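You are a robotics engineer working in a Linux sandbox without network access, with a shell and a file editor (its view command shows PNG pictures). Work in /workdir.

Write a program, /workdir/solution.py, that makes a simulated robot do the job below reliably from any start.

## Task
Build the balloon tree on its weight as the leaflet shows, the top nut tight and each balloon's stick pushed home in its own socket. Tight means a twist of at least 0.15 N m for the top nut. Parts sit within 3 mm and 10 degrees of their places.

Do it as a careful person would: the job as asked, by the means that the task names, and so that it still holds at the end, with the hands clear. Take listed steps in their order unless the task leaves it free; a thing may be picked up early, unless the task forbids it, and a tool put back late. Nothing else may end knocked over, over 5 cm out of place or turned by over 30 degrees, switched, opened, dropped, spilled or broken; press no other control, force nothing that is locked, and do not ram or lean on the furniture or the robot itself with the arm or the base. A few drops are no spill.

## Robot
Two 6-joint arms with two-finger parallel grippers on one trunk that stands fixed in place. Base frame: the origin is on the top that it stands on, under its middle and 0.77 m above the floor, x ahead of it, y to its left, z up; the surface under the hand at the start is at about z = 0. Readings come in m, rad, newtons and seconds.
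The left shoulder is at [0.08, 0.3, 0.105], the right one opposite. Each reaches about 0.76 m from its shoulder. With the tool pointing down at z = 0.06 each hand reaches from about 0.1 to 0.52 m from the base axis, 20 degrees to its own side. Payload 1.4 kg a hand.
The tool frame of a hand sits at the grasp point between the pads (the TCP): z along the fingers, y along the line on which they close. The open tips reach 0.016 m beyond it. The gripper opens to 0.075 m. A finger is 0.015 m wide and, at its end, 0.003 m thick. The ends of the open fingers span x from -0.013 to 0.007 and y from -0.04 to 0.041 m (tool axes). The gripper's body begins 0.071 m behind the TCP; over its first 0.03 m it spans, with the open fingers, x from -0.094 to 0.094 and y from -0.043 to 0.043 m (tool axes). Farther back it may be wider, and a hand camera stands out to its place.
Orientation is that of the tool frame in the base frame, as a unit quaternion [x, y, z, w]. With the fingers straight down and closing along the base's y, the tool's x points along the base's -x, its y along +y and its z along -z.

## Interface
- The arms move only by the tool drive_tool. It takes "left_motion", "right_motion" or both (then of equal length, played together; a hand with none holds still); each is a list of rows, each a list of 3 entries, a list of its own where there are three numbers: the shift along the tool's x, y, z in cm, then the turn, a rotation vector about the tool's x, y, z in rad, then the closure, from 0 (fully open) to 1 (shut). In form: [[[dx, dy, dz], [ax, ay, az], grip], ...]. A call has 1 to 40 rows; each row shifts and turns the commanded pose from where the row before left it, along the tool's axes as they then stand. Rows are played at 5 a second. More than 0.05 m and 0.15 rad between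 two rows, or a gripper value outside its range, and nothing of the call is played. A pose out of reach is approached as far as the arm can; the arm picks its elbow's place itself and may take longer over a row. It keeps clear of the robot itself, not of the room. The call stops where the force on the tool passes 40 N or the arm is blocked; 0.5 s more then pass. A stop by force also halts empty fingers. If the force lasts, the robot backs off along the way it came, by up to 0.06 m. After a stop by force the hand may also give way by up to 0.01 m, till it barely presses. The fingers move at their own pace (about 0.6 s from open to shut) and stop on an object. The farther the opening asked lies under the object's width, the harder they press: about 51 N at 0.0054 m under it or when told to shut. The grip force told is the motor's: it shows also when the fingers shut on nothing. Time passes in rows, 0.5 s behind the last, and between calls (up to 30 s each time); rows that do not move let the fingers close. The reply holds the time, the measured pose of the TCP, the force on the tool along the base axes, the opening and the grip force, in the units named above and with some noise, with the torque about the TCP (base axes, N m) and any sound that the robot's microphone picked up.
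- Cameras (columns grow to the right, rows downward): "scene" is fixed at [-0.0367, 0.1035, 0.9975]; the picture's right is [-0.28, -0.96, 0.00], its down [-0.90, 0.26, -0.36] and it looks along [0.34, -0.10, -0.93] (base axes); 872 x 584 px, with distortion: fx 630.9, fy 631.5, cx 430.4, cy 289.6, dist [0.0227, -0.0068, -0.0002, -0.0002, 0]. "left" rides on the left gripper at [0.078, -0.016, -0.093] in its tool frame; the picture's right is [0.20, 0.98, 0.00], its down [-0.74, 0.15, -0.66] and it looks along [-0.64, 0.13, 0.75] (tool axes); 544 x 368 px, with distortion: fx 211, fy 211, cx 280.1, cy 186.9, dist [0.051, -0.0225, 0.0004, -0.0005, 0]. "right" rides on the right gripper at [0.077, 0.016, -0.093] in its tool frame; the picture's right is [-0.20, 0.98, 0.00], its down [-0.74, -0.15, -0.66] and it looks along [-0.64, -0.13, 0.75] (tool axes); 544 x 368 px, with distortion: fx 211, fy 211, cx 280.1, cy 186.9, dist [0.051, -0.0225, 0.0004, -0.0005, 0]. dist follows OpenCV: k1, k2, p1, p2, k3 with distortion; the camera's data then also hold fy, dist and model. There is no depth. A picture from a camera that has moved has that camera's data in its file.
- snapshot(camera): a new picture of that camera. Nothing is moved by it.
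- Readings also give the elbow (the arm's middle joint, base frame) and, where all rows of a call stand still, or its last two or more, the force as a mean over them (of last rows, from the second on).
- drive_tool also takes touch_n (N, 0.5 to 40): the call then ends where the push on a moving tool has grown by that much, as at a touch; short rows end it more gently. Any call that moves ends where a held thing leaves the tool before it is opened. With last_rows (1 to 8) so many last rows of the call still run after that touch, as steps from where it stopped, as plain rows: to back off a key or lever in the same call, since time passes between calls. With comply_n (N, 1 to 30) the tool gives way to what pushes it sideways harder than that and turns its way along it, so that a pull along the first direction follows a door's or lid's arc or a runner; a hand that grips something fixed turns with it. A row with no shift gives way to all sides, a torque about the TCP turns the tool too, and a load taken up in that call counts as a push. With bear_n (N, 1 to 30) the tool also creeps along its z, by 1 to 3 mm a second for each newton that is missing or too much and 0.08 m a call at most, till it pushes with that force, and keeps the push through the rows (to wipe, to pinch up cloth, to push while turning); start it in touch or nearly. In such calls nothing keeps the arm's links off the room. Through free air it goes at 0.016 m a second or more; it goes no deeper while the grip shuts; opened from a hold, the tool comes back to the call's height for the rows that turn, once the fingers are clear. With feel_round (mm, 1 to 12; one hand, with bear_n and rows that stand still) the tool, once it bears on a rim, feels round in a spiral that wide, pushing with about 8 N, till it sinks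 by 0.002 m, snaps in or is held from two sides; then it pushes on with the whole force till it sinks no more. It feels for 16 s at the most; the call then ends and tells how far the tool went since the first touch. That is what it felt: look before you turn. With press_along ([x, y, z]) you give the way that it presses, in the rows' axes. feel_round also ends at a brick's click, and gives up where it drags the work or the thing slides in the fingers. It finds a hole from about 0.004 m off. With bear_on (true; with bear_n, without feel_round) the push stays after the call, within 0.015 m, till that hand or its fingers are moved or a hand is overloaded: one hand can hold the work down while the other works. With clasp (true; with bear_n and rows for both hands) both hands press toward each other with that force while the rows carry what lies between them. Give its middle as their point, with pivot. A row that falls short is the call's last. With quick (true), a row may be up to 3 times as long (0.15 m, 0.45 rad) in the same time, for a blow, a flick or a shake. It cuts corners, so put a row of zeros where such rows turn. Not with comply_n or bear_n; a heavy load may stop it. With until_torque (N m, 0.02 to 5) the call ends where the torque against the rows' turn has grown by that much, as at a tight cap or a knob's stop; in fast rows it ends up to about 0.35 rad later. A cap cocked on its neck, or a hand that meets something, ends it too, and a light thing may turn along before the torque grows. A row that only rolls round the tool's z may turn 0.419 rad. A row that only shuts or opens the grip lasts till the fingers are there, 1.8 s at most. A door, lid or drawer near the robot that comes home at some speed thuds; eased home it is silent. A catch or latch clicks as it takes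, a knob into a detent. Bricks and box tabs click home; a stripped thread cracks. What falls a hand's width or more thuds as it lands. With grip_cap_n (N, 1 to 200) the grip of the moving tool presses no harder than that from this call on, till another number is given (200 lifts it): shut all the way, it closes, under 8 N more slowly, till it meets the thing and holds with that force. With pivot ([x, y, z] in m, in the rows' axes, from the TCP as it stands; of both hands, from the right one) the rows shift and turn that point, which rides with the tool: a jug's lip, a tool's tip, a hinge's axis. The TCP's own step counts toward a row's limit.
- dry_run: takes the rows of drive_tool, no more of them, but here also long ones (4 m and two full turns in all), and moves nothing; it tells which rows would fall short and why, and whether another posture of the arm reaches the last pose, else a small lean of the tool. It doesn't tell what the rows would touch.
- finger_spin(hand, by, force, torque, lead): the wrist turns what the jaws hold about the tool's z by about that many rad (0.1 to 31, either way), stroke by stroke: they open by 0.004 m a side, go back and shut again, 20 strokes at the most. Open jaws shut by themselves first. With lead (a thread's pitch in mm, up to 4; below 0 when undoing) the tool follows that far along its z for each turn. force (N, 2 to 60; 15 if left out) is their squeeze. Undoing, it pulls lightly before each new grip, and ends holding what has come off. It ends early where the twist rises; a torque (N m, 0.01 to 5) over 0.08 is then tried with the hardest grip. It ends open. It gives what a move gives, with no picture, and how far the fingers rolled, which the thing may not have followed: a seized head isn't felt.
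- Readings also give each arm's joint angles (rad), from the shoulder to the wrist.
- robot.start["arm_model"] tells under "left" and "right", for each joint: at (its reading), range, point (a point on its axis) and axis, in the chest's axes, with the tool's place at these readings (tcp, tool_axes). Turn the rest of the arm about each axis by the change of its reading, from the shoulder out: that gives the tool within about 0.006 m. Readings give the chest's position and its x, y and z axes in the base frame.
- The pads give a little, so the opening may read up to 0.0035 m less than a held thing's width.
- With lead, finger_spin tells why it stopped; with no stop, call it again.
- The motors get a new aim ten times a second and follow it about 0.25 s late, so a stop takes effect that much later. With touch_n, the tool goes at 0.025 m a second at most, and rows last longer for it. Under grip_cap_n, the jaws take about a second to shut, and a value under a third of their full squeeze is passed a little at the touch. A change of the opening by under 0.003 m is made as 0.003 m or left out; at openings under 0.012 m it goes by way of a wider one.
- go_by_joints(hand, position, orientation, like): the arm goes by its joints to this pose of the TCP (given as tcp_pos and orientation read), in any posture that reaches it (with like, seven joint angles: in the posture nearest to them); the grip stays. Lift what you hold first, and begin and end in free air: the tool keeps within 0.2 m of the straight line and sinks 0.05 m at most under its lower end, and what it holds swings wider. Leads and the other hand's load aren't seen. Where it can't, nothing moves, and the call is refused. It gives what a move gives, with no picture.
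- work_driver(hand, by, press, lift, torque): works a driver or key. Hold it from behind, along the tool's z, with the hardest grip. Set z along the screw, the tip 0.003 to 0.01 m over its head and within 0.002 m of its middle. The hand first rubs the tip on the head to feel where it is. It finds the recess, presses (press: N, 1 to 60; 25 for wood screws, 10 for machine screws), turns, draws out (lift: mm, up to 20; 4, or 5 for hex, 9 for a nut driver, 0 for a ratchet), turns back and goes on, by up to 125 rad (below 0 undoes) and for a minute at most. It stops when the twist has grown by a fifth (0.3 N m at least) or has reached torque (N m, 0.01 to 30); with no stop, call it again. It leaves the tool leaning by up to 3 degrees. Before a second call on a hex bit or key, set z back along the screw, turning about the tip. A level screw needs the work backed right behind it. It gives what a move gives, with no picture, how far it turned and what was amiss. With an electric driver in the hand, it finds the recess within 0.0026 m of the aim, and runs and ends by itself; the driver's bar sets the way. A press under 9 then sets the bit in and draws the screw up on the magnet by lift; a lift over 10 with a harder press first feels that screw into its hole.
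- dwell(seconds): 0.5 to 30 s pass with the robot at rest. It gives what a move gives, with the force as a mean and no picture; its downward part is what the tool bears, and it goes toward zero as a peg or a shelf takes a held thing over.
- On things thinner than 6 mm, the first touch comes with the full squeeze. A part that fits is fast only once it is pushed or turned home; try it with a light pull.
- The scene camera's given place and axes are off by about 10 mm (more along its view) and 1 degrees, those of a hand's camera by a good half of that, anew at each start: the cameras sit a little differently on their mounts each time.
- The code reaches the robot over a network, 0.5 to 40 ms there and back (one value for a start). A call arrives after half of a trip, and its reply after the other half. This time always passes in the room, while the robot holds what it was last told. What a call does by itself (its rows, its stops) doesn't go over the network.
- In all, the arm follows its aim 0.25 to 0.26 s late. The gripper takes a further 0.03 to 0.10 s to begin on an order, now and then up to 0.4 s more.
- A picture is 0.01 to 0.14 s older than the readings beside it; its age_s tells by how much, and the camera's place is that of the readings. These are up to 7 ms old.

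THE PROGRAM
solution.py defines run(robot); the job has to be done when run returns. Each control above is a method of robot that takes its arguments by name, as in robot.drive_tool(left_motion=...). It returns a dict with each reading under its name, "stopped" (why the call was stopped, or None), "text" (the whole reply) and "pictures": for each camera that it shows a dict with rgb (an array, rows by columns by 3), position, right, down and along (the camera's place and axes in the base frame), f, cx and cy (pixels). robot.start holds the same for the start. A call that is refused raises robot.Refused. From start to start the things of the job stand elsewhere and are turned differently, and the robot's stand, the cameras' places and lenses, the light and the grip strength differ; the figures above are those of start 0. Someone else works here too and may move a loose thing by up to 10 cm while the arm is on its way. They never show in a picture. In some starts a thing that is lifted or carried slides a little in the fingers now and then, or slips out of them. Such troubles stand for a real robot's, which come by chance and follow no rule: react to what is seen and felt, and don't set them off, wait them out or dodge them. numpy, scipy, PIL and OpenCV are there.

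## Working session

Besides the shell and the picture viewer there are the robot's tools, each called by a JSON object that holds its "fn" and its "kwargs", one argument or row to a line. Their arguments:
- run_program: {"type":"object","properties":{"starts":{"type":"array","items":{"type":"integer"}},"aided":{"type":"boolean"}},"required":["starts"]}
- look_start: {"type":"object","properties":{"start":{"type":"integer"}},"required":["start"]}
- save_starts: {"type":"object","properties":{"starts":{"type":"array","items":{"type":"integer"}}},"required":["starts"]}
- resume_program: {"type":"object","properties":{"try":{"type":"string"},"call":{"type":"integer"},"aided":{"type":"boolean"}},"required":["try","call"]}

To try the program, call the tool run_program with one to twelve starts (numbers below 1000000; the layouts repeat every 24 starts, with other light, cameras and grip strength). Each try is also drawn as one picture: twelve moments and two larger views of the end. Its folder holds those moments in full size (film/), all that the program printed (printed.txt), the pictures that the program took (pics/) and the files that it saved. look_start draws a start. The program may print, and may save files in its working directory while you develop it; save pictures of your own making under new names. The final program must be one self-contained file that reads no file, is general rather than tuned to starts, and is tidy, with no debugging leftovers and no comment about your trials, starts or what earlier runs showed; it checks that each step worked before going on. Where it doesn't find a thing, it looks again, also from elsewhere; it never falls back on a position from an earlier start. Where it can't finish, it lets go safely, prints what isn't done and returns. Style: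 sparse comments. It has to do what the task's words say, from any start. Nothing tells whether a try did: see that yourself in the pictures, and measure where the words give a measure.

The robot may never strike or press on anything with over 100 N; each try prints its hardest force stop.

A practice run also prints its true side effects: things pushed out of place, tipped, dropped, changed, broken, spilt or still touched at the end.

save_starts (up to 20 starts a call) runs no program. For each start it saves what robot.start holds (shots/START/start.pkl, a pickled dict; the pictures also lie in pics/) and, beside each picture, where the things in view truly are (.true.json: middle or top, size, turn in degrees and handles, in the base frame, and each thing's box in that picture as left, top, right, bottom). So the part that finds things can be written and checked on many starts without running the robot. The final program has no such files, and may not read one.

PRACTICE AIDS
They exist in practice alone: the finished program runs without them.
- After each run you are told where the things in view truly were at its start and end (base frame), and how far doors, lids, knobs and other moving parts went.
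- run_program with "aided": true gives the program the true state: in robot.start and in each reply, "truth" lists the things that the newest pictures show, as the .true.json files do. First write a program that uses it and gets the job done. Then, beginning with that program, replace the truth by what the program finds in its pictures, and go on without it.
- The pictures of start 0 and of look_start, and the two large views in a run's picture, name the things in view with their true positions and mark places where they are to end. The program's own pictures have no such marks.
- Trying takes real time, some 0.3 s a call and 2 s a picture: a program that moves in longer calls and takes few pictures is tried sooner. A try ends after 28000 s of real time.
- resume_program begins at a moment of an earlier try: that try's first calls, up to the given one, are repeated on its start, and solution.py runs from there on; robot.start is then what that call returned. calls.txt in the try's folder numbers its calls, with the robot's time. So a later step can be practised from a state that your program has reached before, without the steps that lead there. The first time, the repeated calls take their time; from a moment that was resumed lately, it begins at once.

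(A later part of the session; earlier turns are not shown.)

```bash
cd /workdir; cat src/c_models.py; cat src/g_room.py; cat t15.py
```

```text
def ring_probes(shape, x, y):
    for s in np.linspace(-0.9, 0.9, 6):
        for k in (1, -1):
            shape.probe([[k * (x + 0.02), s * y, 0], [s * x, k * (y + 0.02), 0]], EZ, 'wood')


def slab_shape(x, y, z):
    s = Shape(0.008).solid(brick((-x, x), (-y, y), (0, z)), 'grey', probes=0)
    s.probe(brick(np.linspace(-1, 1, 6) * (x - 0.008), np.linspace(-1, 1, 6) * (y - 0.008), [z]), EZ, 'grey')
    ring_probes(s, x, y)
    return s.done(2)


def leaflet_shape():
    side = ((-0.0965, 0), (0.054, 0.265), (0.057, 0.265), (-0.0935, 0))
    s = Shape(0.008).solid([[x, y, z] for x in (-0.21, 0.21) for y, z in side], 'white', 1e-3, False, probes=0)
    s.solid([[x, y, z] for x in (-0.2, 0.2) for y, z in ((-0.09, 0), (0.0965, 0), (0.056, 0.26))])
    for x in np.linspace(-0.2, 0.2, 9):
        s.probe([[x, -0.0965 + 0.568 * z, z] for z in (0.006, 0.02, 0.06)], -EY, 'white')
        s.probe([[x, -0.105, 0], [x, -0.125, 0]], EZ, 'wood')
    s.probe(brick((-0.24, -0.222, 0.222, 0.24), (-0.09, -0.07), [0]), EZ, 'wood')
    return s.done(1)


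DECK, SHOULDER, ROD_TOP = 0.035, 0.116, 0.1276
BOW_HOLE = np.array([0, -0.048, DECK])


def weight_shape():
    s = Shape(0.005).solid(brick((-0.065, 0.065), (-0.07, 0.07), (0, DECK)), 'navy', probes=0)
    for x, side in ((0.0438, 1), (0.0565, -1), (-0.0438, -1), (-0.0565, 1)):
        s.outline([[x, -side * 0.07, DECK], [x, side * 0.07, DECK]], EZ, 'gold', False)
    rows = np.linspace(-0.062, 0.062, 7)
    s.probe(brick((-0.034, -0.015, 0.015, 0.034), rows, [DECK]), EZ, 'navy')
    s.probe(brick((-0.05, 0.05), rows, [DECK]), EZ, 'gold')
    ring_probes(s, 0.065, 0.07)
    s.step = 0.002
    s.outline(circle(0.0035, 0, 12)[::-1] + BOW_HOLE, EZ, 'any')
    s.solid(np.vstack([square(0.0049, DECK - 0.001), square(0.0049, SHOULDER)]), 'any', probes=0)
    return s.solid(drum(0.004, SHOULDER - 0.001, 0.004, ROD_TOP, 12), 'any', 3e-4, probes=0).done(1)


SLEEVE, HUB, NUT = 0.0231, 0.0175, 0.034


def sleeve_shape():
    s = Shape(0.002).solid(drum(0.011, -SLEEVE / 2, 0.011, SLEEVE / 2), 'gold', probes=24)
    for turn in (0, PI):
        s.outline(circle(0.0075, SLEEVE / 2), EZ, 'gold', at=pose(rx(turn)))
    return s.done(0)


def socket_poses(azimuths, tilt, radius, z):
    return [pose(rz(np.radians(a))) @ pose(ry(np.radians(tilt)), [radius, 0, z]) for a in azimuths]


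SOCKETS = {'hub4': socket_poses((45, 135, 225, 315), 50, 0.03175, 0.0216),
           'hub2': socket_poses((0, 180), 32, 0.0314, 0.0208)}


def hub_shape(sockets):
    s = Shape(0.002).solid(drum(0.014, 0, 0.014, HUB), 'white')
    s.outline(square(0.00515, HUB), EZ, 'white')
    s.outline(square(0.00515, 0), EZ, 'white', at=pose(rx(PI)))
    for at in sockets:
        s.solid(drum(0.0071, -0.021, 0.0071, 0, 16), 'white', at=at, probes=10)
        s.outline(circle(0.0033, 0, 12), EZ, 'white', at=at)
    return s.done(len(sockets))


def nut_shape():
    s = Shape(0.002).solid(drum(0.0127, -NUT / 2, 0.0127, NUT / 2), 'rose', 2e-4, probes=24)
    s.outline(circle(0.0032, NUT / 2, 12), EZ, 'rose')
    return s.outline(circle(0.0042, NUT / 2, 12), EZ, 'rose', at=pose(rx(PI))).done(0)


PEG = 0.013


def bow_shape():
    s = Shape(0.002).solid(np.vstack([square(0.014, 0), square(0.014, 0.0015)]), 'white', probes=0)
    s.probe(square(0.0115, 0), -EZ, 'white')
    s.solid(drum(0.003, -PEG, 0.003, 0.001, 12), 'white', probes=0).probe([[0, 0, -0.011], [0, 0, -0.006]], 0 * EZ, 'white')
    rings = ((0.015, 0.002), (0.02, 0.006), (0.0195, 0.011), (0.015, 0.018), (0.008, 0.025))
    return s.solid(np.vstack([circle(r, z, 16) for r, z in rings]), 'red', 15e-4, False, probes=30).done(4)


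HEART = np.array([[0, 69], [13, 80], [36, 103], [40.5, 112], [41, 124], [34, 133], [21, 138.5], [7, 134], [0, 122]]) / 1000
BELLY = {'pink': 0.108, 'purple': 0.108, 'teal': 0.105, 'star': 0.093}
STICK = 0.0525


def inflated(seam, apex):
    rings = [np.insert(apex + (np.array(seam) - apex) * np.cos(a), 1, 0.016 * np.sin(a), axis=1)
             for a in np.radians([0, 30, -30, 60, -60, 85, -85])]
    return np.vstack(rings)


def balloon_shape(kind):
    s = Shape(0.002)
    s.solid(np.vstack([circle(0.0018, 0, 12), drum(0.003, 0.001, 0.003, STICK + 0.001, 12)]), 'white', 1e-4, False, probes=0)
    s.solid(np.vstack([circle(0.003, STICK, 12), drum(0.008, 0.061, 0.008, 0.07, 12)]), 'white', 3e-4, False, probes=0)
    s.probe(brick([0], [0], np.linspace(0.024, 0.064, 14)), 0 * EZ, 'white')
    s.step, apex = 0.004, np.array([0, BELLY[kind]])
    if kind == 'teal':
        lobes = [circle(0.04, 0, 20)[:, :2] + apex]
    elif kind == 'star':
        a = np.arange(10) * PI / 5
        rim = np.c_[np.sin(a), np.cos(a)] * np.tile([0.0415, 0.0258], 5)[:, None] + apex
        lobes = [[rim[k - 1], rim[k], rim[k + 1], apex] for k in range(0, 10, 2)]
    else:
        lobes = [HEART, HEART * [-1, 1]]
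    for seam in lobes:
        s.solid(inflated(seam, apex), 'gold' if kind == 'star' else kind, 1e-3, False, probes=40 // len(lobes))
    return s.done(2)


def finger_shape():
    """The finger on the tool's +y side, with its pad in the plane y = 0."""
    cuts = [np.array([[xp, 0, z], [xp, yp, z], [xm, 0, z], [xm, ym, z]]) / 1000 for z, xp, yp, xm, ym in (
        (15, 6, 2.8, -4.4, 2.8), (12, 6.8, 2.8, -7.6, 3), (-3, 6.8, 4.8, -20, 4), (-22, 6.8, 10.5, -33, 5),
        (-46, 6.8, 21, -50, 8), (-63, 13, 24, -80, 12))]
    s = Shape(0.003)
    for k in range(5):
        s.solid(np.vstack(cuts[k:k + 2]), 'grey' if k < 4 else None, 15e-5, False)
    return s.done()


def limb(*solids):
    s = Shape(1)
    for points in solids:
        s.solid(points)
    return s.done()


def axle(radius, half, centre=(0, 0, 0)):
    return apply(pose(rx(PI / 2), centre), drum(radius, -half, radius, half, 8))


BALLOONS = tuple(BELLY)
SHAPES = {'weight': weight_shape(), 'block': slab_shape(0.115, 0.125, 0.022), 'board': slab_shape(0.085, 0.115, 0.018),
          'leaflet': leaflet_shape(), 'sleeve': sleeve_shape(), 'nut': nut_shape(), 'bow': bow_shape(),
          **{kind: hub_shape(at) for kind, at in SOCKETS.items()}, **{kind: balloon_shape(kind) for kind in BALLOONS}}
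FINGER = finger_shape()
PALM = limb(brick((-0.094, 0.012), (-0.048, 0.048), (-0.09, -0.063)))
LINKS = [limb(drum(0.05, -0.105, 0.05, -0.04, 8), axle(0.042, 0.05, (0.02, 0, 0))),
         limb(brick((-0.03, 0.03), (-0.036, 0.036), (0, 0.264)), axle(0.04, 0.048, (0, 0, 0.264))),
         limb(brick((-0.09, 0.03), (-0.048, 0.048), (-0.03, 0.06)), brick((-0.087, -0.033), (-0.03, 0.03), (0.05, 0.245))),
         limb(axle(0.032, 0.036), brick((-0.092, -0.03), (-0.031, 0.031), (0, 0.105))),
         limb(drum(0.032, -0.03, 0.032, 0.04, 8)),
         limb(drum(0.032, -0.13, 0.032, -0.08, 8) - [0.044, 0, 0], brick((-0.02, 0.1), (-0.022, 0.022), (-0.135, -0.09)))]


# ---------------------------------------------------------------- keeping clear of things

def beads(a, b, n, radius):
    return np.c_[np.linspace(a, b, n), np.full(n, radius)]


def finger_beads():
    cuts = [(0.016, -0.005, 0.003), (0.011, -0.009, 0.003), (0.006, -0.013, 0.0037), (0, -0.018, 0.0045), (-0.006, -0.023, 0.006),
            (-0.013, -0.028, 0.008), (-0.021, -0.033, 0.0105), (-0.03, -0.04, 0.014), (-0.04, -0.047, 0.019), (-0.05, -0.058, 0.022)]
    out = []
    for z, back, thick in cuts:
        r = min(thick, 0.008) / 2
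        out.append(beads([0.007 - r, r, min(z, 0.016 - r)], [back + 0.002, r, min(z, 0.016 - r)], 2 + int(-back / 0.014), r))
        if thick > 0.01:
            out.append([[0.007 - r, thick - r, z, r], [back / 2, thick * 0.7 - r, z, r]])
    return np.vstack(out)


FINGER_BEADS = finger_beads()
HAND_BEADS = np.vstack([beads([x, -0.048, -0.076], [x, 0.048, -0.076], 5, 0.014) for x in (0.002, -0.025, -0.055, -0.082)]
                       + [beads([-0.044, 0, -0.105], [-0.044, 0, -0.166], 3, 0.036)])
CAMERA_BEADS = np.vstack([beads([0.01, 0.005, -0.125], [0.062, 0.014, -0.108], 4, 0.011), [[0.084, 0.017, -0.101, 0.019]]])
LINK_BEADS = {1: beads([0, 0, 0.02], [0, 0, 0.264], 6, 0.046),
              2: np.vstack([beads([-0.06, 0, 0.07], [-0.06, 0, 0.21], 4, 0.038), [[-0.055, 0, 0.01, 0.052]]]),
              3: np.vstack([[[0, 0, 0, 0.04]], beads([-0.06, 0, 0.025], [-0.06, 0, 0.074], 2, 0.038)])}
FIXTURES = [(limb(drum(0.055, 0, 0.055, 0.09, 8) + [0.03, 0, 0], drum(0.03, 0, 0.03, 0.7, 8) + [0.01, 0, 0]), np.eye(4)),
            (limb(brick((-0.1, 0.7), (-0.95, -0.63), (0, 0.4))), np.eye(4)),
            (limb(brick((0.72, 1), (-1, 1), (0, 1))), np.eye(4))] + [
            (limb(brick((0.02, 0.1), (y - 0.102, y + 0.102), (0, 0.02))), np.eye(4)) for y in (-0.3, 0.3)]


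def shape_beads(shape):
    if not hasattr(shape, 'beads'):
        P = np.array(spread_out(np.vstack([shape.corners, shape.P]), 70))
        shape.beads = np.c_[P, np.zeros(len(P))]
    return shape.beads


def tool_beads(hand, gap, load=None):
    """Spheres (x, y, z, radius) that fill the hand and its load, in the tool's frame."""
    finger = FINGER_BEADS + [0, gap / 2, 0, 0]
    parts = [finger, finger * [1, -1, 1, 1], HAND_BEADS, CAMERA_BEADS * [1, -1 if hand == 'left' else 1, 1, 1]]
    if load is not None:
        shape, T = load
        parts.append(np.c_[apply(T, shape_beads(shape)[:, :3]), shape_beads(shape)[:, 3]])
    return np.vstack(parts)


def arm_bodies(frames, gap):
    return [(FINGER, T) for T in finger_poses(frames[5], gap)] + [(PALM, frames[5])] + list(zip(LINKS, frames))


def clearance_of(P, radius, bodies, table=True):
    """The least distance from each set of spheres to the bodies and the table."""
    flat = P.reshape(-1, 3)
    d = np.minimum(flat[:, 2], FAR) if table else np.full(len(flat), FAR)
    low, high = flat.min(0), flat.max(0)
    for shape, T in bodies:
        corners = apply(T, shape.corners)
        a, b = corners.min(0) - FAR, corners.max(0) + FAR
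        if (a < high).all() and (b > low).all():
            i = np.flatnonzero((flat[:, 1] > a[1]) & (flat[:, 1] < b[1]) & (flat[:, 0] > a[0]) & (flat[:, 0] < b[0]) & (flat[:, 2] < b[2]))
            d[i] = np.minimum(d[i], shape.distance((flat[i] - T[:3, 3]) @ T[:3, :3]))
    return (d.reshape(P.shape[:-1]) - radius).min(-1)


def posture_margin(hand, q):
    """How far (rad, roughly) a posture is from the joints' ends and from folding onto itself."""
    reach = 0.02 + UPPER * np.sin(q[..., 1]) + (ry(q[..., 1] + q[..., 2]) @ FOREARM)[..., 0] + WRIST * np.sin(q[..., 1:4].sum(-1))
    ends = np.minimum(q - Q_LOW, Q_HIGH - q).min(-1)
    return np.min([ends, 4 * (reach - 0.11), 2.6 - q[..., 2], q[..., 2] - 0.5, 1.35 - np.abs(q[..., 4] - PI / 2)], 0)


class Room:
    """The obstacles for one arm; joint angles here are the true ones, not the readings."""

    def __init__(self, hand, stand, bodies, gap, load=None):
        self.hand, self.stand, self.bodies = hand, stand, bodies + FIXTURES
        self.beads = tool_beads(hand, gap, load)

    def solve(self, T):
        q, slack = ik(self.hand, inv(self.stand) @ T)
        return q, np.minimum(posture_margin(self.hand, q), np.where(slack < 0, slack, 9))

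    def tool(self, q):
        return self.stand @ fk(self.hand, q)

    def clearance(self, q):
        q = np.atleast_2d(q)
        if not len(q):
            return np.zeros(0)
        frames = [self.stand @ F for F in links(self.hand, q)]
        hand = apply(frames[5], self.beads[:, :3])
        P = np.concatenate([hand] + [apply(frames[k], b[:, :3]) for k, b in LINK_BEADS.items()], 1)
        radius = np.concatenate([self.beads[:, 3]] + [b[:, 3] + 0.004 for b in LINK_BEADS.values()])
        own = clearance_of((hand - frames[1][:, None, :3, 3]) @ frames[1][:, :3, :3], self.beads[:, 3], [(LINKS[1], np.eye(4))], False)
        base = (norm(hand[..., :2] - frames[0][:, None, :2, 3]) - self.beads[:, 3]).min(1) - 0.06
        return np.min([clearance_of(P, radius, self.bodies), own - 0.01, base], 0)

    def passable(self, a, b, ends, margin):
        """Whether the straight way in joint space is free; near the ends of the trip it may be as tight as they are."""
        q = np.linspace(a, b, int(np.abs(b - a).max() / 0.04) + 2)
        need = np.full(len(q), margin)
        room = np.full(len(q), 0.06)
        for end, clear in ends:
            away = np.abs(q - end).max(1)
            need = np.minimum(need, clear - 0.002 + 0.04 * away)
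            room = np.minimum(room, posture_margin(self.hand, end) - 0.02 + 0.3 * away)
        if (posture_margin(self.hand, q) < room).any():
            return False
        return all((self.clearance(q[k]) >= need[k]).all() for k in (slice(2, None, 5), slice(None)))

    def route(self, start, goal, margin=0.02):
        """Waypoints from start to goal (two trees grown toward each other), or None."""
        ends = list(zip((start, goal), self.clearance([start, goal])))

        def free(a, b):
            return self.passable(a, b, ends, margin)

        if free(start, goal):
            return [start, goal]
        trees = [[[start]], [[goal]]]
        for k in range(260):
            mine, other = trees[k % 2], trees[1 - k % 2]
            if k < 24:
                root = mine[0][0]
                lift = shifted(self.tool(root), RNG.normal(size=3) * 0.025 + [0, 0, 0.05]) @ twist(RNG.normal(size=6) * [0, 0, 0.02, 0.1, 0.15, 0.1] - [0, 0, 0.02, 0, 0.1, 0])
                aim = self.solve(lift)[0]
            else:
                aim = start + RNG.random(6) * (goal - start) + RNG.normal(size=6) * [0.3, 0.3, 0.4, 0.4, 0.4, 0.5] - [0, 0.15, 0.15, 0, 0, 0]
            path = min(mine, key=lambda p: norm(p[-1] - aim))
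            aim = path[-1] + (aim - path[-1]) * min(1, 0.7 / norm(aim - path[-1]))
            if posture_margin(self.hand, aim) < 0.06 or not free(path[-1], aim):
                continue
            mine.append(path + [aim])
            for back in sorted(other, key=lambda p: norm(p[-1] - aim))[:2]:
                if free(aim, back[-1]):
                    way = (mine[-1] + back[::-1])[::-1 if k % 2 else 1]
                    short = [0]
                    while short[-1] < len(way) - 1:
                        short.append(next(j for j in range(len(way) - 1, short[-1], -1) if j == short[-1] + 1 or free(way[short[-1]], way[j])))
                    return [way[j] for j in short]
        return None
from off import *
start,shots=load('009_start3'); w=World(start); h='left'
keep=[(limb(brick((.12,.53),(-.3,.55),(0,.15))),np.eye(4)),(limb([[x,y,z] for y in(-.5,.3) for x,z in((.47,0),(.62,.27),(.8,0),(.8,.27))]),np.eye(4)),(limb(brick((0,1),(-.3,-.03),(0,1))),np.eye(4))]
room=Room(h,w.stand(h),keep,.075); rng=np.random.default_rng(1)
q=rng.uniform([-.9,-.7,.7,0,.5,-1.95],[1.3,.9,2.3,1.45,2.6,1.95],(40000,6)); q=q[posture_margin(h,q)>.08]
C=room.tool(q)@w.mount[h]; d=C[:,:3,:3]@unit([0,-.4,1]); q=q[(d[:,2]<-.5)&(C[:,2,3]<.36)]; t=time.time(); q=q[room.clearance(q)>.035][:2500]; print(len(q),time.time()-t)
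s=[x for x in shots if x.camera==h][0]
P=brick(np.arange(.1,.52,.03),np.arange(-.12,.7,.03),(.02,)); wt=np.where((P[:,1]<.47)&(P[:,0]>.15),1,.25)*np.where(P[:,1]<.03,.6,1)
P2=brick(np.arange(.19,.45,.05),np.arange(.15,.4,.05),(.11,)); P=np.vstack([P,P2]); wt=np.r_[wt,np.full(len(P2),2)]
Q=[];Dv=[]
s.C=w.mount[h]; s.bodies=[(FINGER,T) for T in finger_poses(np.eye(4),.075)]+[(PALM,np.eye(4))]; s.blank([],True)
for x in q:
    T=room.tool(x); vis=s.look_up(apply(inv(T),P))>=0; v=(T@w.mount[h])[:3,3]-P; dd=norm(v)
    Q.append(vis*np.minimum(1,.24/dd)**1.5*np.clip(v[:,2]/dd/.6,0,1)); Dv.append(v/dd[:,None])
Q=np.array(Q);Dv=np.array(Dv)
def gain(sel):
    nov=np.ones_like(Q); got=0
    for j in sel: nov*=1-Q[j]*np.exp((np.sum(Dv*Dv[j],-1)-1)/.08)*.9; got=got+Q[j]
    g=(Q*nov*wt/(1+got)**1.2).sum(1)
    for j in sel: g*=1-.5*np.exp(-norm((q-q[j])*[1.5,1.5,1.5,1,1,.5])**2/.5)
    return g
sel=[]
for k in range(9): sel.append(gain(sel).argmax())
for it in range(18): sel.pop(0); sel.append(gain(sel).argmax())
import itertools
home=room.solve(pose(ry(PI-.6),[.36,.33,.27]))[0]; print('home',home,room.clearance(home)); V=np.vstack([home,q[sel]]); Dm=np.abs(V[:,None]-V).max(-1)
for i in range(10):
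    for j in range(i):
        if not room.passable(V[i],V[j],[],.03): Dm[i,j]=Dm[j,i]=Dm[i,j]+3
best=min(itertools.permutations(range(1,10)),key=lambda p:Dm[0,p[0]]+Dm[p[-1],0]+sum(Dm[a,b] for a,b in zip(p,p[1:])))
print(V[list(best)].round(2).tolist(),[round(Dm[a,b],1) for a,b in zip((0,)+best,best+(0,))]); print((Q[sel][:,:-len(P2)]>.15).sum(0).reshape(14,-1)[::-2,::-1])
```

```bash
cd /workdir; cat src/b0_paint.py | cut -c1-220; cat src/d_sight.py; cat src/e_world.py
```

```text
# ---------------------------------------------------------------- colours

PAINTS = ['wood', 'grey', 'navy', 'white', 'gold', 'red', 'rose', 'pink', 'purple', 'teal', 'any']
BOARD_TINT = np.array([0.98, 1, 1.07])


def paint_table():
    """For each paint, how well each of 32 x 32 x 32 colours suits it."""
    c = (np.indices((32, 32, 32)).reshape(3, -1).T + 0.5) / 32
    h, s, v = cv2.cvtColor(c[None].astype(np.float32), cv2.COLOR_RGB2HSV)[0].T

    def band(x, lo, hi=9, soft=0.1):
        return np.clip((x - lo) / soft + 0.5, 0, 1) * np.clip((hi - x) / soft + 0.5, 0, 1)

    def hue(lo, hi):
        return band(wrap(h - (lo + hi) / 2, 360), (lo - hi) / 2, (hi - lo) / 2, 7)

    gold = hue(14, 66) * band(s, 0.74 - 0.035 * np.clip(h - 39, 0, 12)) * band(v, 0.05)
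    warm = hue(10, 70) * band(s, 0.07, 0.36, 0.08)
    return np.stack([
        hue(16, 48) * band(s, 0.24) * band(v, 0.25) * (1 - gold),
        band(s * v, -1, 0.1, 0.04) * band(s, -1, 0.45, 0.3) * band(v, -1, 0.56) * (1 - 0.6 * warm * band(v, 0.27)),
        hue(208, 258) * band(s, 0.28) * band(v, -1, 0.62) + 0.4 * band(v, -1, 0.1, 0.05),
        band(s, -1, 0.25) * band(v, 0.53) + 0.7 * warm * band(v, 0.24, 0.53),
        gold,
        hue(350, 370) * band(s, 0.8 - 0.4 * v, 9, 0.15),
        hue(322, 358) * band(s, 0.13, 0.66),
        hue(324, 370) * band(s, 0.15) * band(v, 0.25),
        hue(256, 324) * band(s, 0.25) + 0.6 * hue(324, 340) * band(s, 0.6),
        hue(140, 202) * band(s, 0.3),
        np.full_like(h, 0.5)]).clip(0, 1).astype(np.float32)


PAINT_TABLE = paint_table()
PAINT = dict(zip(PAINTS, PAINT_TABLE))
GROUND = np.minimum(PAINT['wood'] + PAINT['grey'] + PAINT['navy'], 1)


def colour_code(rgb):
    c = np.clip(rgb * 32, 0, 31).astype(np.int16)
    return c[..., 0] * 1024 + c[..., 1] * 32 + c[..., 2]


# ---------------------------------------------------------------- pictures

HANDS = ('left', 'right')


def camera_pose(picture):
    return pose(frame(picture['along'], picture['right']), picture['position'])


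class Shot:
    """One picture; C is the camera's pose and bodies are the (shape, pose) pairs of the robot."""

    def __init__(self, camera, picture, stance):
        self.camera, self.stance = camera, stance
        self.rgb = np.ascontiguousarray(picture['rgb'][..., :3], np.uint8)
        self.gain, self.codes = np.float32([1, 1, 1]) / 255, None
        self.f = np.array([picture['f'], picture.get('fy', picture['f'])])
        self.centre = np.array([picture['cx'], picture['cy']])
        self.k = np.array(picture.get('dist', np.zeros(5)), float)
        self.size = np.array(self.rgb.shape[1::-1])
        self.C, self.bodies = camera_pose(picture), []
        self.slack = np.zeros(12)

    def project(self, P):
        """Pixels, depths and whether the points lie within the picture."""
        Q = (P - self.C[:3, 3]) @ self.C[:3, :3]
        depth = np.maximum(Q[..., 2], 1e-4)
        x, y = Q[..., 0] / depth, Q[..., 1] / depth
        r2 = x * x + y * y
        r = np.minimum(r2, 2.8)
        k1, k2, p1, p2, k3 = self.k
        scale = 1 + r * (k1 + r * (k2 + r * k3))
        uv = np.stack([x * scale + 2 * p1 * x * y + p2 * (r + 2 * x * x),
                       y * scale + 2 * p2 * x * y + p1 * (r + 2 * y * y)], -1) * self.f + self.centre
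        return uv, depth, (depth > 0.015) & (r2 < 2.8) & ((uv > 2) & (uv < self.size - 3)).all(-1)

    def colours(self, uv):
        flat = np.clip(uv, -9, 9999).reshape(-1, 2).astype(np.float32)
        rows = np.zeros((len(flat) // 1024 + 1, 1024, 2), np.float32)
        rows.reshape(-1, 2)[:len(flat)] = flat
        out = cv2.remap(self.rgb, rows, None, cv2.INTER_LINEAR, borderMode=cv2.BORDER_REPLICATE)
        return out.reshape(-1, 3)[:len(flat)].reshape(uv.shape[:-1] + (3,)) * self.gain

    def blank(self, bodies, afresh=False):
        """Mark the pixels that the bodies cover as telling nothing."""
        if afresh or self.codes is None:
            self.codes = colour_code(self.rgb * self.gain)
            bodies = self.bodies + bodies
        for shape, T in bodies:
            for *_, corners in shape.solids:
                uv, depth, _ = self.project(apply(T, corners))
                if depth.min() > 0.01:
                    hull = cv2.convexHull(np.clip(uv, -5000, 5000).round().astype(np.int32))
                    cv2.fillConvexPoly(self.codes, hull, -1)
                    cv2.polylines(self.codes, [hull], True, -1, 3)

    def look_up(self, P):
        """Colour codes at the points; -1 where they can't be seen."""
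        uv, _, inside = self.project(P)
        u, v = np.moveaxis((uv * inside[..., None] + 0.5).astype(np.int32), -1, 0)
        return np.where(inside, self.codes[v, u], -1)

    def hidden(self, P, bodies):
        out = np.zeros(len(P), bool)
        for shape, T in bodies:
            R, p = T[:3, :3], T[:3, 3]
            i = np.flatnonzero(~out)
            out[i] = shape.hides((self.C[:3, 3] - p) @ R, (P[i] - p) @ R)
        return out

    def in_front(self, shape, T, bodies):
        """Those bodies that might hide part of the shape."""
        if not bodies:
            return []
        eye = self.C[:3, 3]
        to = apply(T, shape.middle) - eye
        others = np.array([apply(B, s.middle) for s, B in bodies]) - eye
        radii = np.array([s.radius for s, _ in bodies])
        spread = np.arcsin(np.minimum(radii / norm(others), 1)) + np.arcsin(min(shape.radius / norm(to), 1))
        near = ((angle(others, to) < spread) | (norm(others) < radii)) & (norm(others) - radii < norm(to) + shape.radius)
        return [b for b, k in zip(bodies, near) if k]


class Edges:
    """The visible edges of one shape in one shot, and where the picture has them."""

    def __init__(self, shot, shape, T, bodies, spacing=2.5):
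        self.shot, self.shape = shot, shape
        eye = (shot.C[:3, 3] - T[:3, 3]) @ T[:3, :3]
        i, outward, rim = shape.contour(eye)
        P = apply(T, shape.P[i])
        uv, depth, inside = shot.project(P)
        along = shot.project(P + shape.T[i] @ T[:3, :3].T * 1e-4)[0] - uv
        pixels = norm(along) * 1e4 * shape.length[i]
        keep = inside & (np.diff(np.r_[0, np.cumsum(np.minimum(pixels / spacing, 1)) // 1]) > 0)
        keep[keep] = ~shape.hides(eye, shape.P[i[keep]])
        keep[keep] = ~shot.hidden(P[keep], shot.in_front(shape, T, bodies))
        self.i, self.rim = i[keep], rim[keep]
        aside = shot.project(P[keep] + outward[keep] @ T[:3, :3].T * 1e-4)[0] - uv[keep]
        self.side = np.sign(along[keep, 0] * aside[:, 1] - along[keep, 1] * aside[:, 0] + 1e-12)
        self.count = len(self.i)

    def place(self, T):
        """Project the samples; W tells how far each moves across its edge for a twist of the shape."""
        shot, shape = self.shot, self.shape
        P = apply(T, shape.P[self.i])
        moved, depth, _ = shot.project(P + 1e-5 * np.vstack([np.zeros(3), np.eye(3)])[:, None])
        self.uv, self.scale = moved[0], shot.f[0] / depth[0]
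        J = (moved[1:] - moved[0]) * 1e5
        along = unit(np.einsum('nk,knc->nc', shape.T[self.i] @ T[:3, :3].T, J))
        self.normal = np.c_[-along[:, 1], along[:, 0]] * self.side[:, None]
        g = np.einsum('knc,nc->nk', J, self.normal)
        self.W = np.hstack([g, np.cross(P, g)])

    def search(self, reach):
        """Look across each edge, up to reach pixels, for the step in colour that suits it best."""
        shape, n = self.shape, self.count
        reach = np.clip(reach + 2 * shape.slop[self.i] * self.scale, 2, 40)
        step = np.maximum(reach / 16, 0.5)
        half = int(np.ceil((reach / step).max())) + 6
        t = np.arange(-half, half + 1) * step[:, None]
        line = self.uv[:, None] + t[..., None] * self.normal[:, None]
        beside = self.normal[:, None, ::-1] * [0.9, -0.9]
        rgb = self.shot.colours(np.stack([line - beside, line, line + beside])).mean(0)
        paint = PAINT_TABLE[shape.paint[self.i, None], colour_code(rgb)]
        slope = np.sqrt(np.sum((rgb[:, 2:] - rgb[:, :-2]) ** 2, -1))
        slope = (slope[:, :-2] + 2 * slope[:, 1:-1] + slope[:, 2:]) / 4
        a, b, c = slope[:, 3:-5], slope[:, 4:-4], slope[:, 5:-3]
        sums = np.cumsum(np.c_[np.zeros(n), paint], 1)
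        mean = (sums[:, 4:] - sums[:, :-4]) / 4
        inner, outer = mean[:, :-9], mean[:, 9:]
        suits = np.where(self.rim[:, None], (0.15 + inner) * (1.1 - 0.7 * outer), 0.1 + 0.4 * (inner + outer))
        t = t[:, 6:-6]
        score = ((b >= a) & (b > c)) * b * b / (b * b + 0.05 ** 2) * suits * np.exp(-2 * (t / reach[:, None]) ** 2)
        score[np.abs(t) > reach[:, None]] = 0
        k = (np.arange(n), score.argmax(1))
        a, b, c = a[k], b[k], c[k]
        self.r = t[k] + step * np.clip((a - c) / np.minimum(2 * (a - 2 * b + c), -1e-9), -0.5, 0.5)
        self.strength = b * b / (b * b + 0.05 ** 2) * np.minimum(suits[k] / 0.5, 1) * (score[k] > 0)
        self.trust = self.strength * score[k] / (score.sum(1) + 1e-9)
        self.sigma = np.sqrt(0.45 ** 2 + (shape.slop[self.i] * self.scale) ** 2 + (0.1 * reach) ** 2)

    def equations(self, T, wobble=8e-5):
        """Normal equations for a twist of the shape, allowing for bloom and for model error."""
        w = self.trust / self.sigma ** 2 / (1 + (self.r / (1.5 * self.sigma)) ** 2) ** 1.5
        w *= min(1, (60 / max(self.trust.sum(), 1)) ** 0.5) * 0.6
        J = np.c_[self.W, self.rim * 0.3, self.W[:, :3] * wobble]
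        H, b = J.T @ (J * w[:, None]), J.T @ (w * self.r)
        K = H[:6, 6:] @ np.linalg.inv(H[6:, 6:] + np.eye(4))
        return H[:6, :6] - K @ H[6:, :6], b[:6] - K @ b[6:]

    def agreement(self):
        """The share of the edges that the picture bears out."""
        return np.sum(self.strength * np.exp(-0.25 * (self.r / self.sigma) ** 2)) / max(self.count, 1)


def adjoint(T):
    """Maps a twist in the axes of T to a twist about the base's origin."""
    R, p = T[:3, :3], T[:3, 3]
    return np.block([[R, np.cross(p, R.T).T], [np.zeros((3, 3)), R]])


# ---------------------------------------------------------------- estimate of robot and things

LINK_MASS = ((0, (0, 0, 0)), (1.3, (0, 0, 0.14)), (1.0, (-0.055, 0, 0.125)), (0.45, (-0.05, 0, 0.05)),
             (0.35, (0, 0, 0.005)), (0.65, (-0.035, 0, -0.08)))
JOINT_AXIS = (2, 1, 1, 1, 0, 2)
FLEX = np.array([0.0007, 0.0012, 0.007, 0.012, 0.015])
BACKLASH = np.array([0.0026, 0.0007, 0.0005, 0.0006, 0.0018, 0.0015])


def joint_twists(hand, frames):
    axes = np.array([F[:3, k] for F, k in zip(frames, JOINT_AXIS)])
    if hand == 'left':
        axes *= np.array([-1, 1, 1, 1, -1, -1])[:, None]
    points = np.array([F[:3, 3] for F in frames[:5] + frames[4:5]])
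    return np.vstack([np.cross(points, axes).T, axes.T])


def gravity_torque(hand, q):
    frames = links(hand, q)
    loads = [np.r_[0, 0, -9.81 * m, np.cross(apply(F, c), [0, 0, -9.81 * m])] for F, (m, c) in zip(frames, LINK_MASS)]
    return np.sum(np.cumsum(loads[::-1], 0)[::-1] * joint_twists(hand, frames).T, 1)


def finger_poses(tool, gap):
    return [tool @ side @ pose(None, [0, gap / 2, 0]) for side in (np.eye(4), MIRROR)]


class Stance:
    """One arm's readings: joint angles, the way each joint last went, and the opening."""

    def __init__(self, hand, q, way, gap):
        self.q, self.way, self.gap = np.array(q), np.array(way), gap
        self.terms = np.hstack([np.eye(6), np.eye(6), np.diag(gravity_torque(hand, q))[:, 1:], -np.diag(way)])


class Thing:
    def __init__(self, kind, T, at):
        self.kind, self.shape, self.T, self.at = kind, SHAPES[kind], T, at
        self.parent, self.agreement = None, 0


class World:
    """A Gaussian estimate of the arms' errors, the cameras' places and the things' poses."""

    DRIFT = 0.0025
    PLAY = 0.0008

    def __init__(self, start):
        self.cov, self.things = np.zeros((0, 0)), []
        self.mount, self.mount_at, self.error, self.error_at, self.foot, self.foot_at = {}, {}, {}, {}, {}, {}
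        for hand in HANDS:
            tool = pose(Rotation.from_quat(start[hand + '_orientation']).as_matrix(), start[hand + '_tcp_pos'])
            self.mount[hand] = inv(tool) @ camera_pose(start['pictures'][hand])
            self.mount_at[hand] = self.grow([0.0045] * 3 + [0.007] * 3)
            self.error[hand] = np.r_[np.zeros(12), FLEX, BACKLASH]
            self.error_at[hand] = self.grow(np.r_[[0.022] * 6, [0] * 6, 0.7 * FLEX, 0.4 * BACKLASH])
            self.foot[hand] = links(hand, np.zeros(6))[0] @ pose(ry(-0.019))
            self.foot_at[hand] = self.grow([0.008, 0.004, 0.003, 0.005, 0.012, 0.002])
        self.mount['scene'] = camera_pose(start['pictures']['scene'])
        self.mount_at['scene'] = self.grow([0.01, 0.01, 0.02] + [0.02] * 3)

    def grow(self, sigma):
        n = len(self.cov)
        self.cov = np.pad(self.cov, (0, len(sigma)))
        self.cov[n:, n:] = np.diag(np.square(sigma))
        return slice(n, len(self.cov))

    def add(self, kind, T, sigma):
        self.things.append(Thing(kind, T, self.grow(sigma)))
        return self.things[-1]

    def stand(self, hand):
        """Takes poses from the arm's own frame to where they truly are."""
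        return self.foot[hand] @ mirrored(hand, pose(None, -BASE))

    def true_q(self, hand, stance):
        return stance.q + stance.terms @ self.error[hand]

    def frames(self, stances, slack=np.zeros(12)):
        """Link frames of both arms, and how the tools move with the unknowns (the last 12 are play)."""
        out = {None: ([np.eye(4)], np.zeros((6, len(self.cov) + 12)))}
        for k, hand in enumerate(HANDS):
            frames = list(self.stand(hand) @ links(hand, self.true_q(hand, stances[hand]) + slack[6 * k:6 * k + 6]))
            A = np.zeros((6, len(self.cov) + 12))
            A[:, self.foot_at[hand]] = adjoint(self.foot[hand])
            J = joint_twists(hand, frames)
            A[:, self.error_at[hand]] = J @ stances[hand].terms
            A[:, len(self.cov) + 6 * k:][:, :6] = J
            out[hand] = frames, A
        return out

    def locate(self, thing, frames):
        if isinstance(thing.parent, Thing):
            P, A = self.locate(thing.parent, frames)
        else:
            P, A = frames[thing.parent][0][-1], frames[thing.parent][1]
        T, A = P @ thing.T, A.copy()
        A[:, thing.at] += adjoint(T)
        return T, A

    def attach(self, thing, parent, stances):
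        """Let the thing ride on a hand or on another thing from now on (None: it stays put)."""
        frames, n = self.frames(stances), len(self.cov)
        T, before = self.locate(thing, frames)
        thing.parent, thing.T = parent, np.eye(4)
        thing.T = inv(self.locate(thing, frames)[0]) @ T
        F = np.eye(n)
        F[thing.at] += (adjoint(inv(T)) @ (before - self.locate(thing, frames)[1]))[:, :n]
        self.cov = F @ self.cov @ F.T

    def aim(self, shot):
        frames = self.frames(shot.stance, shot.slack)
        (*_, tool), A = frames[shot.camera if shot.camera in HANDS else None]
        shot.C, A = tool @ self.mount[shot.camera], A.copy()
        A[:, self.mount_at[shot.camera]] += adjoint(shot.C)
        shot.bodies, shot.fingers = [], []
        for hand in HANDS:
            arm = frames[hand][0]
            pads = finger_poses(arm[5], shot.stance[hand].gap)
            shot.bodies += [(FINGER, T) for T in pads] + [(PALM, arm[5])]
            shot.bodies += list(zip(LINKS, arm))[:5 if hand == shot.camera else 6]
            if hand == shot.camera:
                shot.fingers = pads
        return frames, A

    def nudge(self, dx):
        for camera, at in self.mount_at.items():
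            self.mount[camera] = self.mount[camera] @ twist(dx[at])
        for hand, at in self.error_at.items():
            self.error[hand] = self.error[hand] + dx[at]
            self.foot[hand] = self.foot[hand] @ twist(dx[self.foot_at[hand]])
        for thing in self.things:
            thing.T = thing.T @ twist(dx[thing.at])

    def absorb(self, shots, things, play=PLAY, rounds=7, fingers=False):
        """Fit the estimate to the edges of the things in the shots."""
        n = len(self.cov)
        x, cov, play_cov = np.zeros(n), self.cov, np.eye(12) * play ** 2
        edges, first = {}, {}
        for turn in range(rounds):
            H, b, backs = np.zeros((n, n)), np.zeros(n), []
            for shot in shots:
                frames, camera = self.aim(shot)
                placed = {thing: self.locate(thing, frames) for thing in self.things}
                targets = [(thing, thing.shape) + placed[thing] for thing in things]
                if fingers:
                    targets += [(k, FINGER, T, frames[shot.camera][1]) for k, T in enumerate(shot.fingers)]
                Hs, bs = np.zeros((n + 12, n + 12)), np.zeros(n + 12)
                for key, shape, T, A in targets:
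                    if turn % 3 == 0:
                        bodies = shot.bodies + [(other.shape, at[0]) for other, at in placed.items()]
                        edges[shot, key] = Edges(shot, shape, T, [body for body in bodies if body[1] is not T])
                    e = edges[shot, key]
                    if e.count < 6:
                        continue
                    A = A - camera
                    e.place(T)
                    if (shot, key) not in first:
                        first[shot, key] = A[:, :n] @ self.cov @ A[:, :n].T + A[:, n:] @ play_cov @ A[:, n:].T
                    spread = np.sqrt(np.sum(e.W @ first[shot, key] * e.W, 1))
                    e.search(1.5 + np.minimum(3 * spread, 36) * max(0, 1 - turn / (rounds - 1.5)) ** 2)
                    H6, b6 = e.equations(T)
                    Hs += A.T @ H6 @ A
                    bs += A.T @ b6
                K = np.linalg.inv(Hs[n:, n:] + np.eye(12) / play ** 2)
                rest = bs[n:] - shot.slack / play ** 2
                H += Hs[:n, :n] - Hs[:n, n:] @ K @ Hs[n:, :n]
                b += bs[:n] - Hs[:n, n:] @ K @ rest
                backs.append((K @ rest, K @ Hs[n:, :n]))
            cov = np.linalg.solve(np.eye(n) + self.cov @ H, self.cov)
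            dx = cov @ (b + H @ x) - x
            x += dx
            self.nudge(dx)
            for shot, (own, linked) in zip(shots, backs):
                shot.slack = shot.slack + own - linked @ dx
        self.cov = (cov + cov.T) / 2
        for shot in shots:
            self.aim(shot)
        return {key: e for key, e in edges.items() if e.count >= 6}
```

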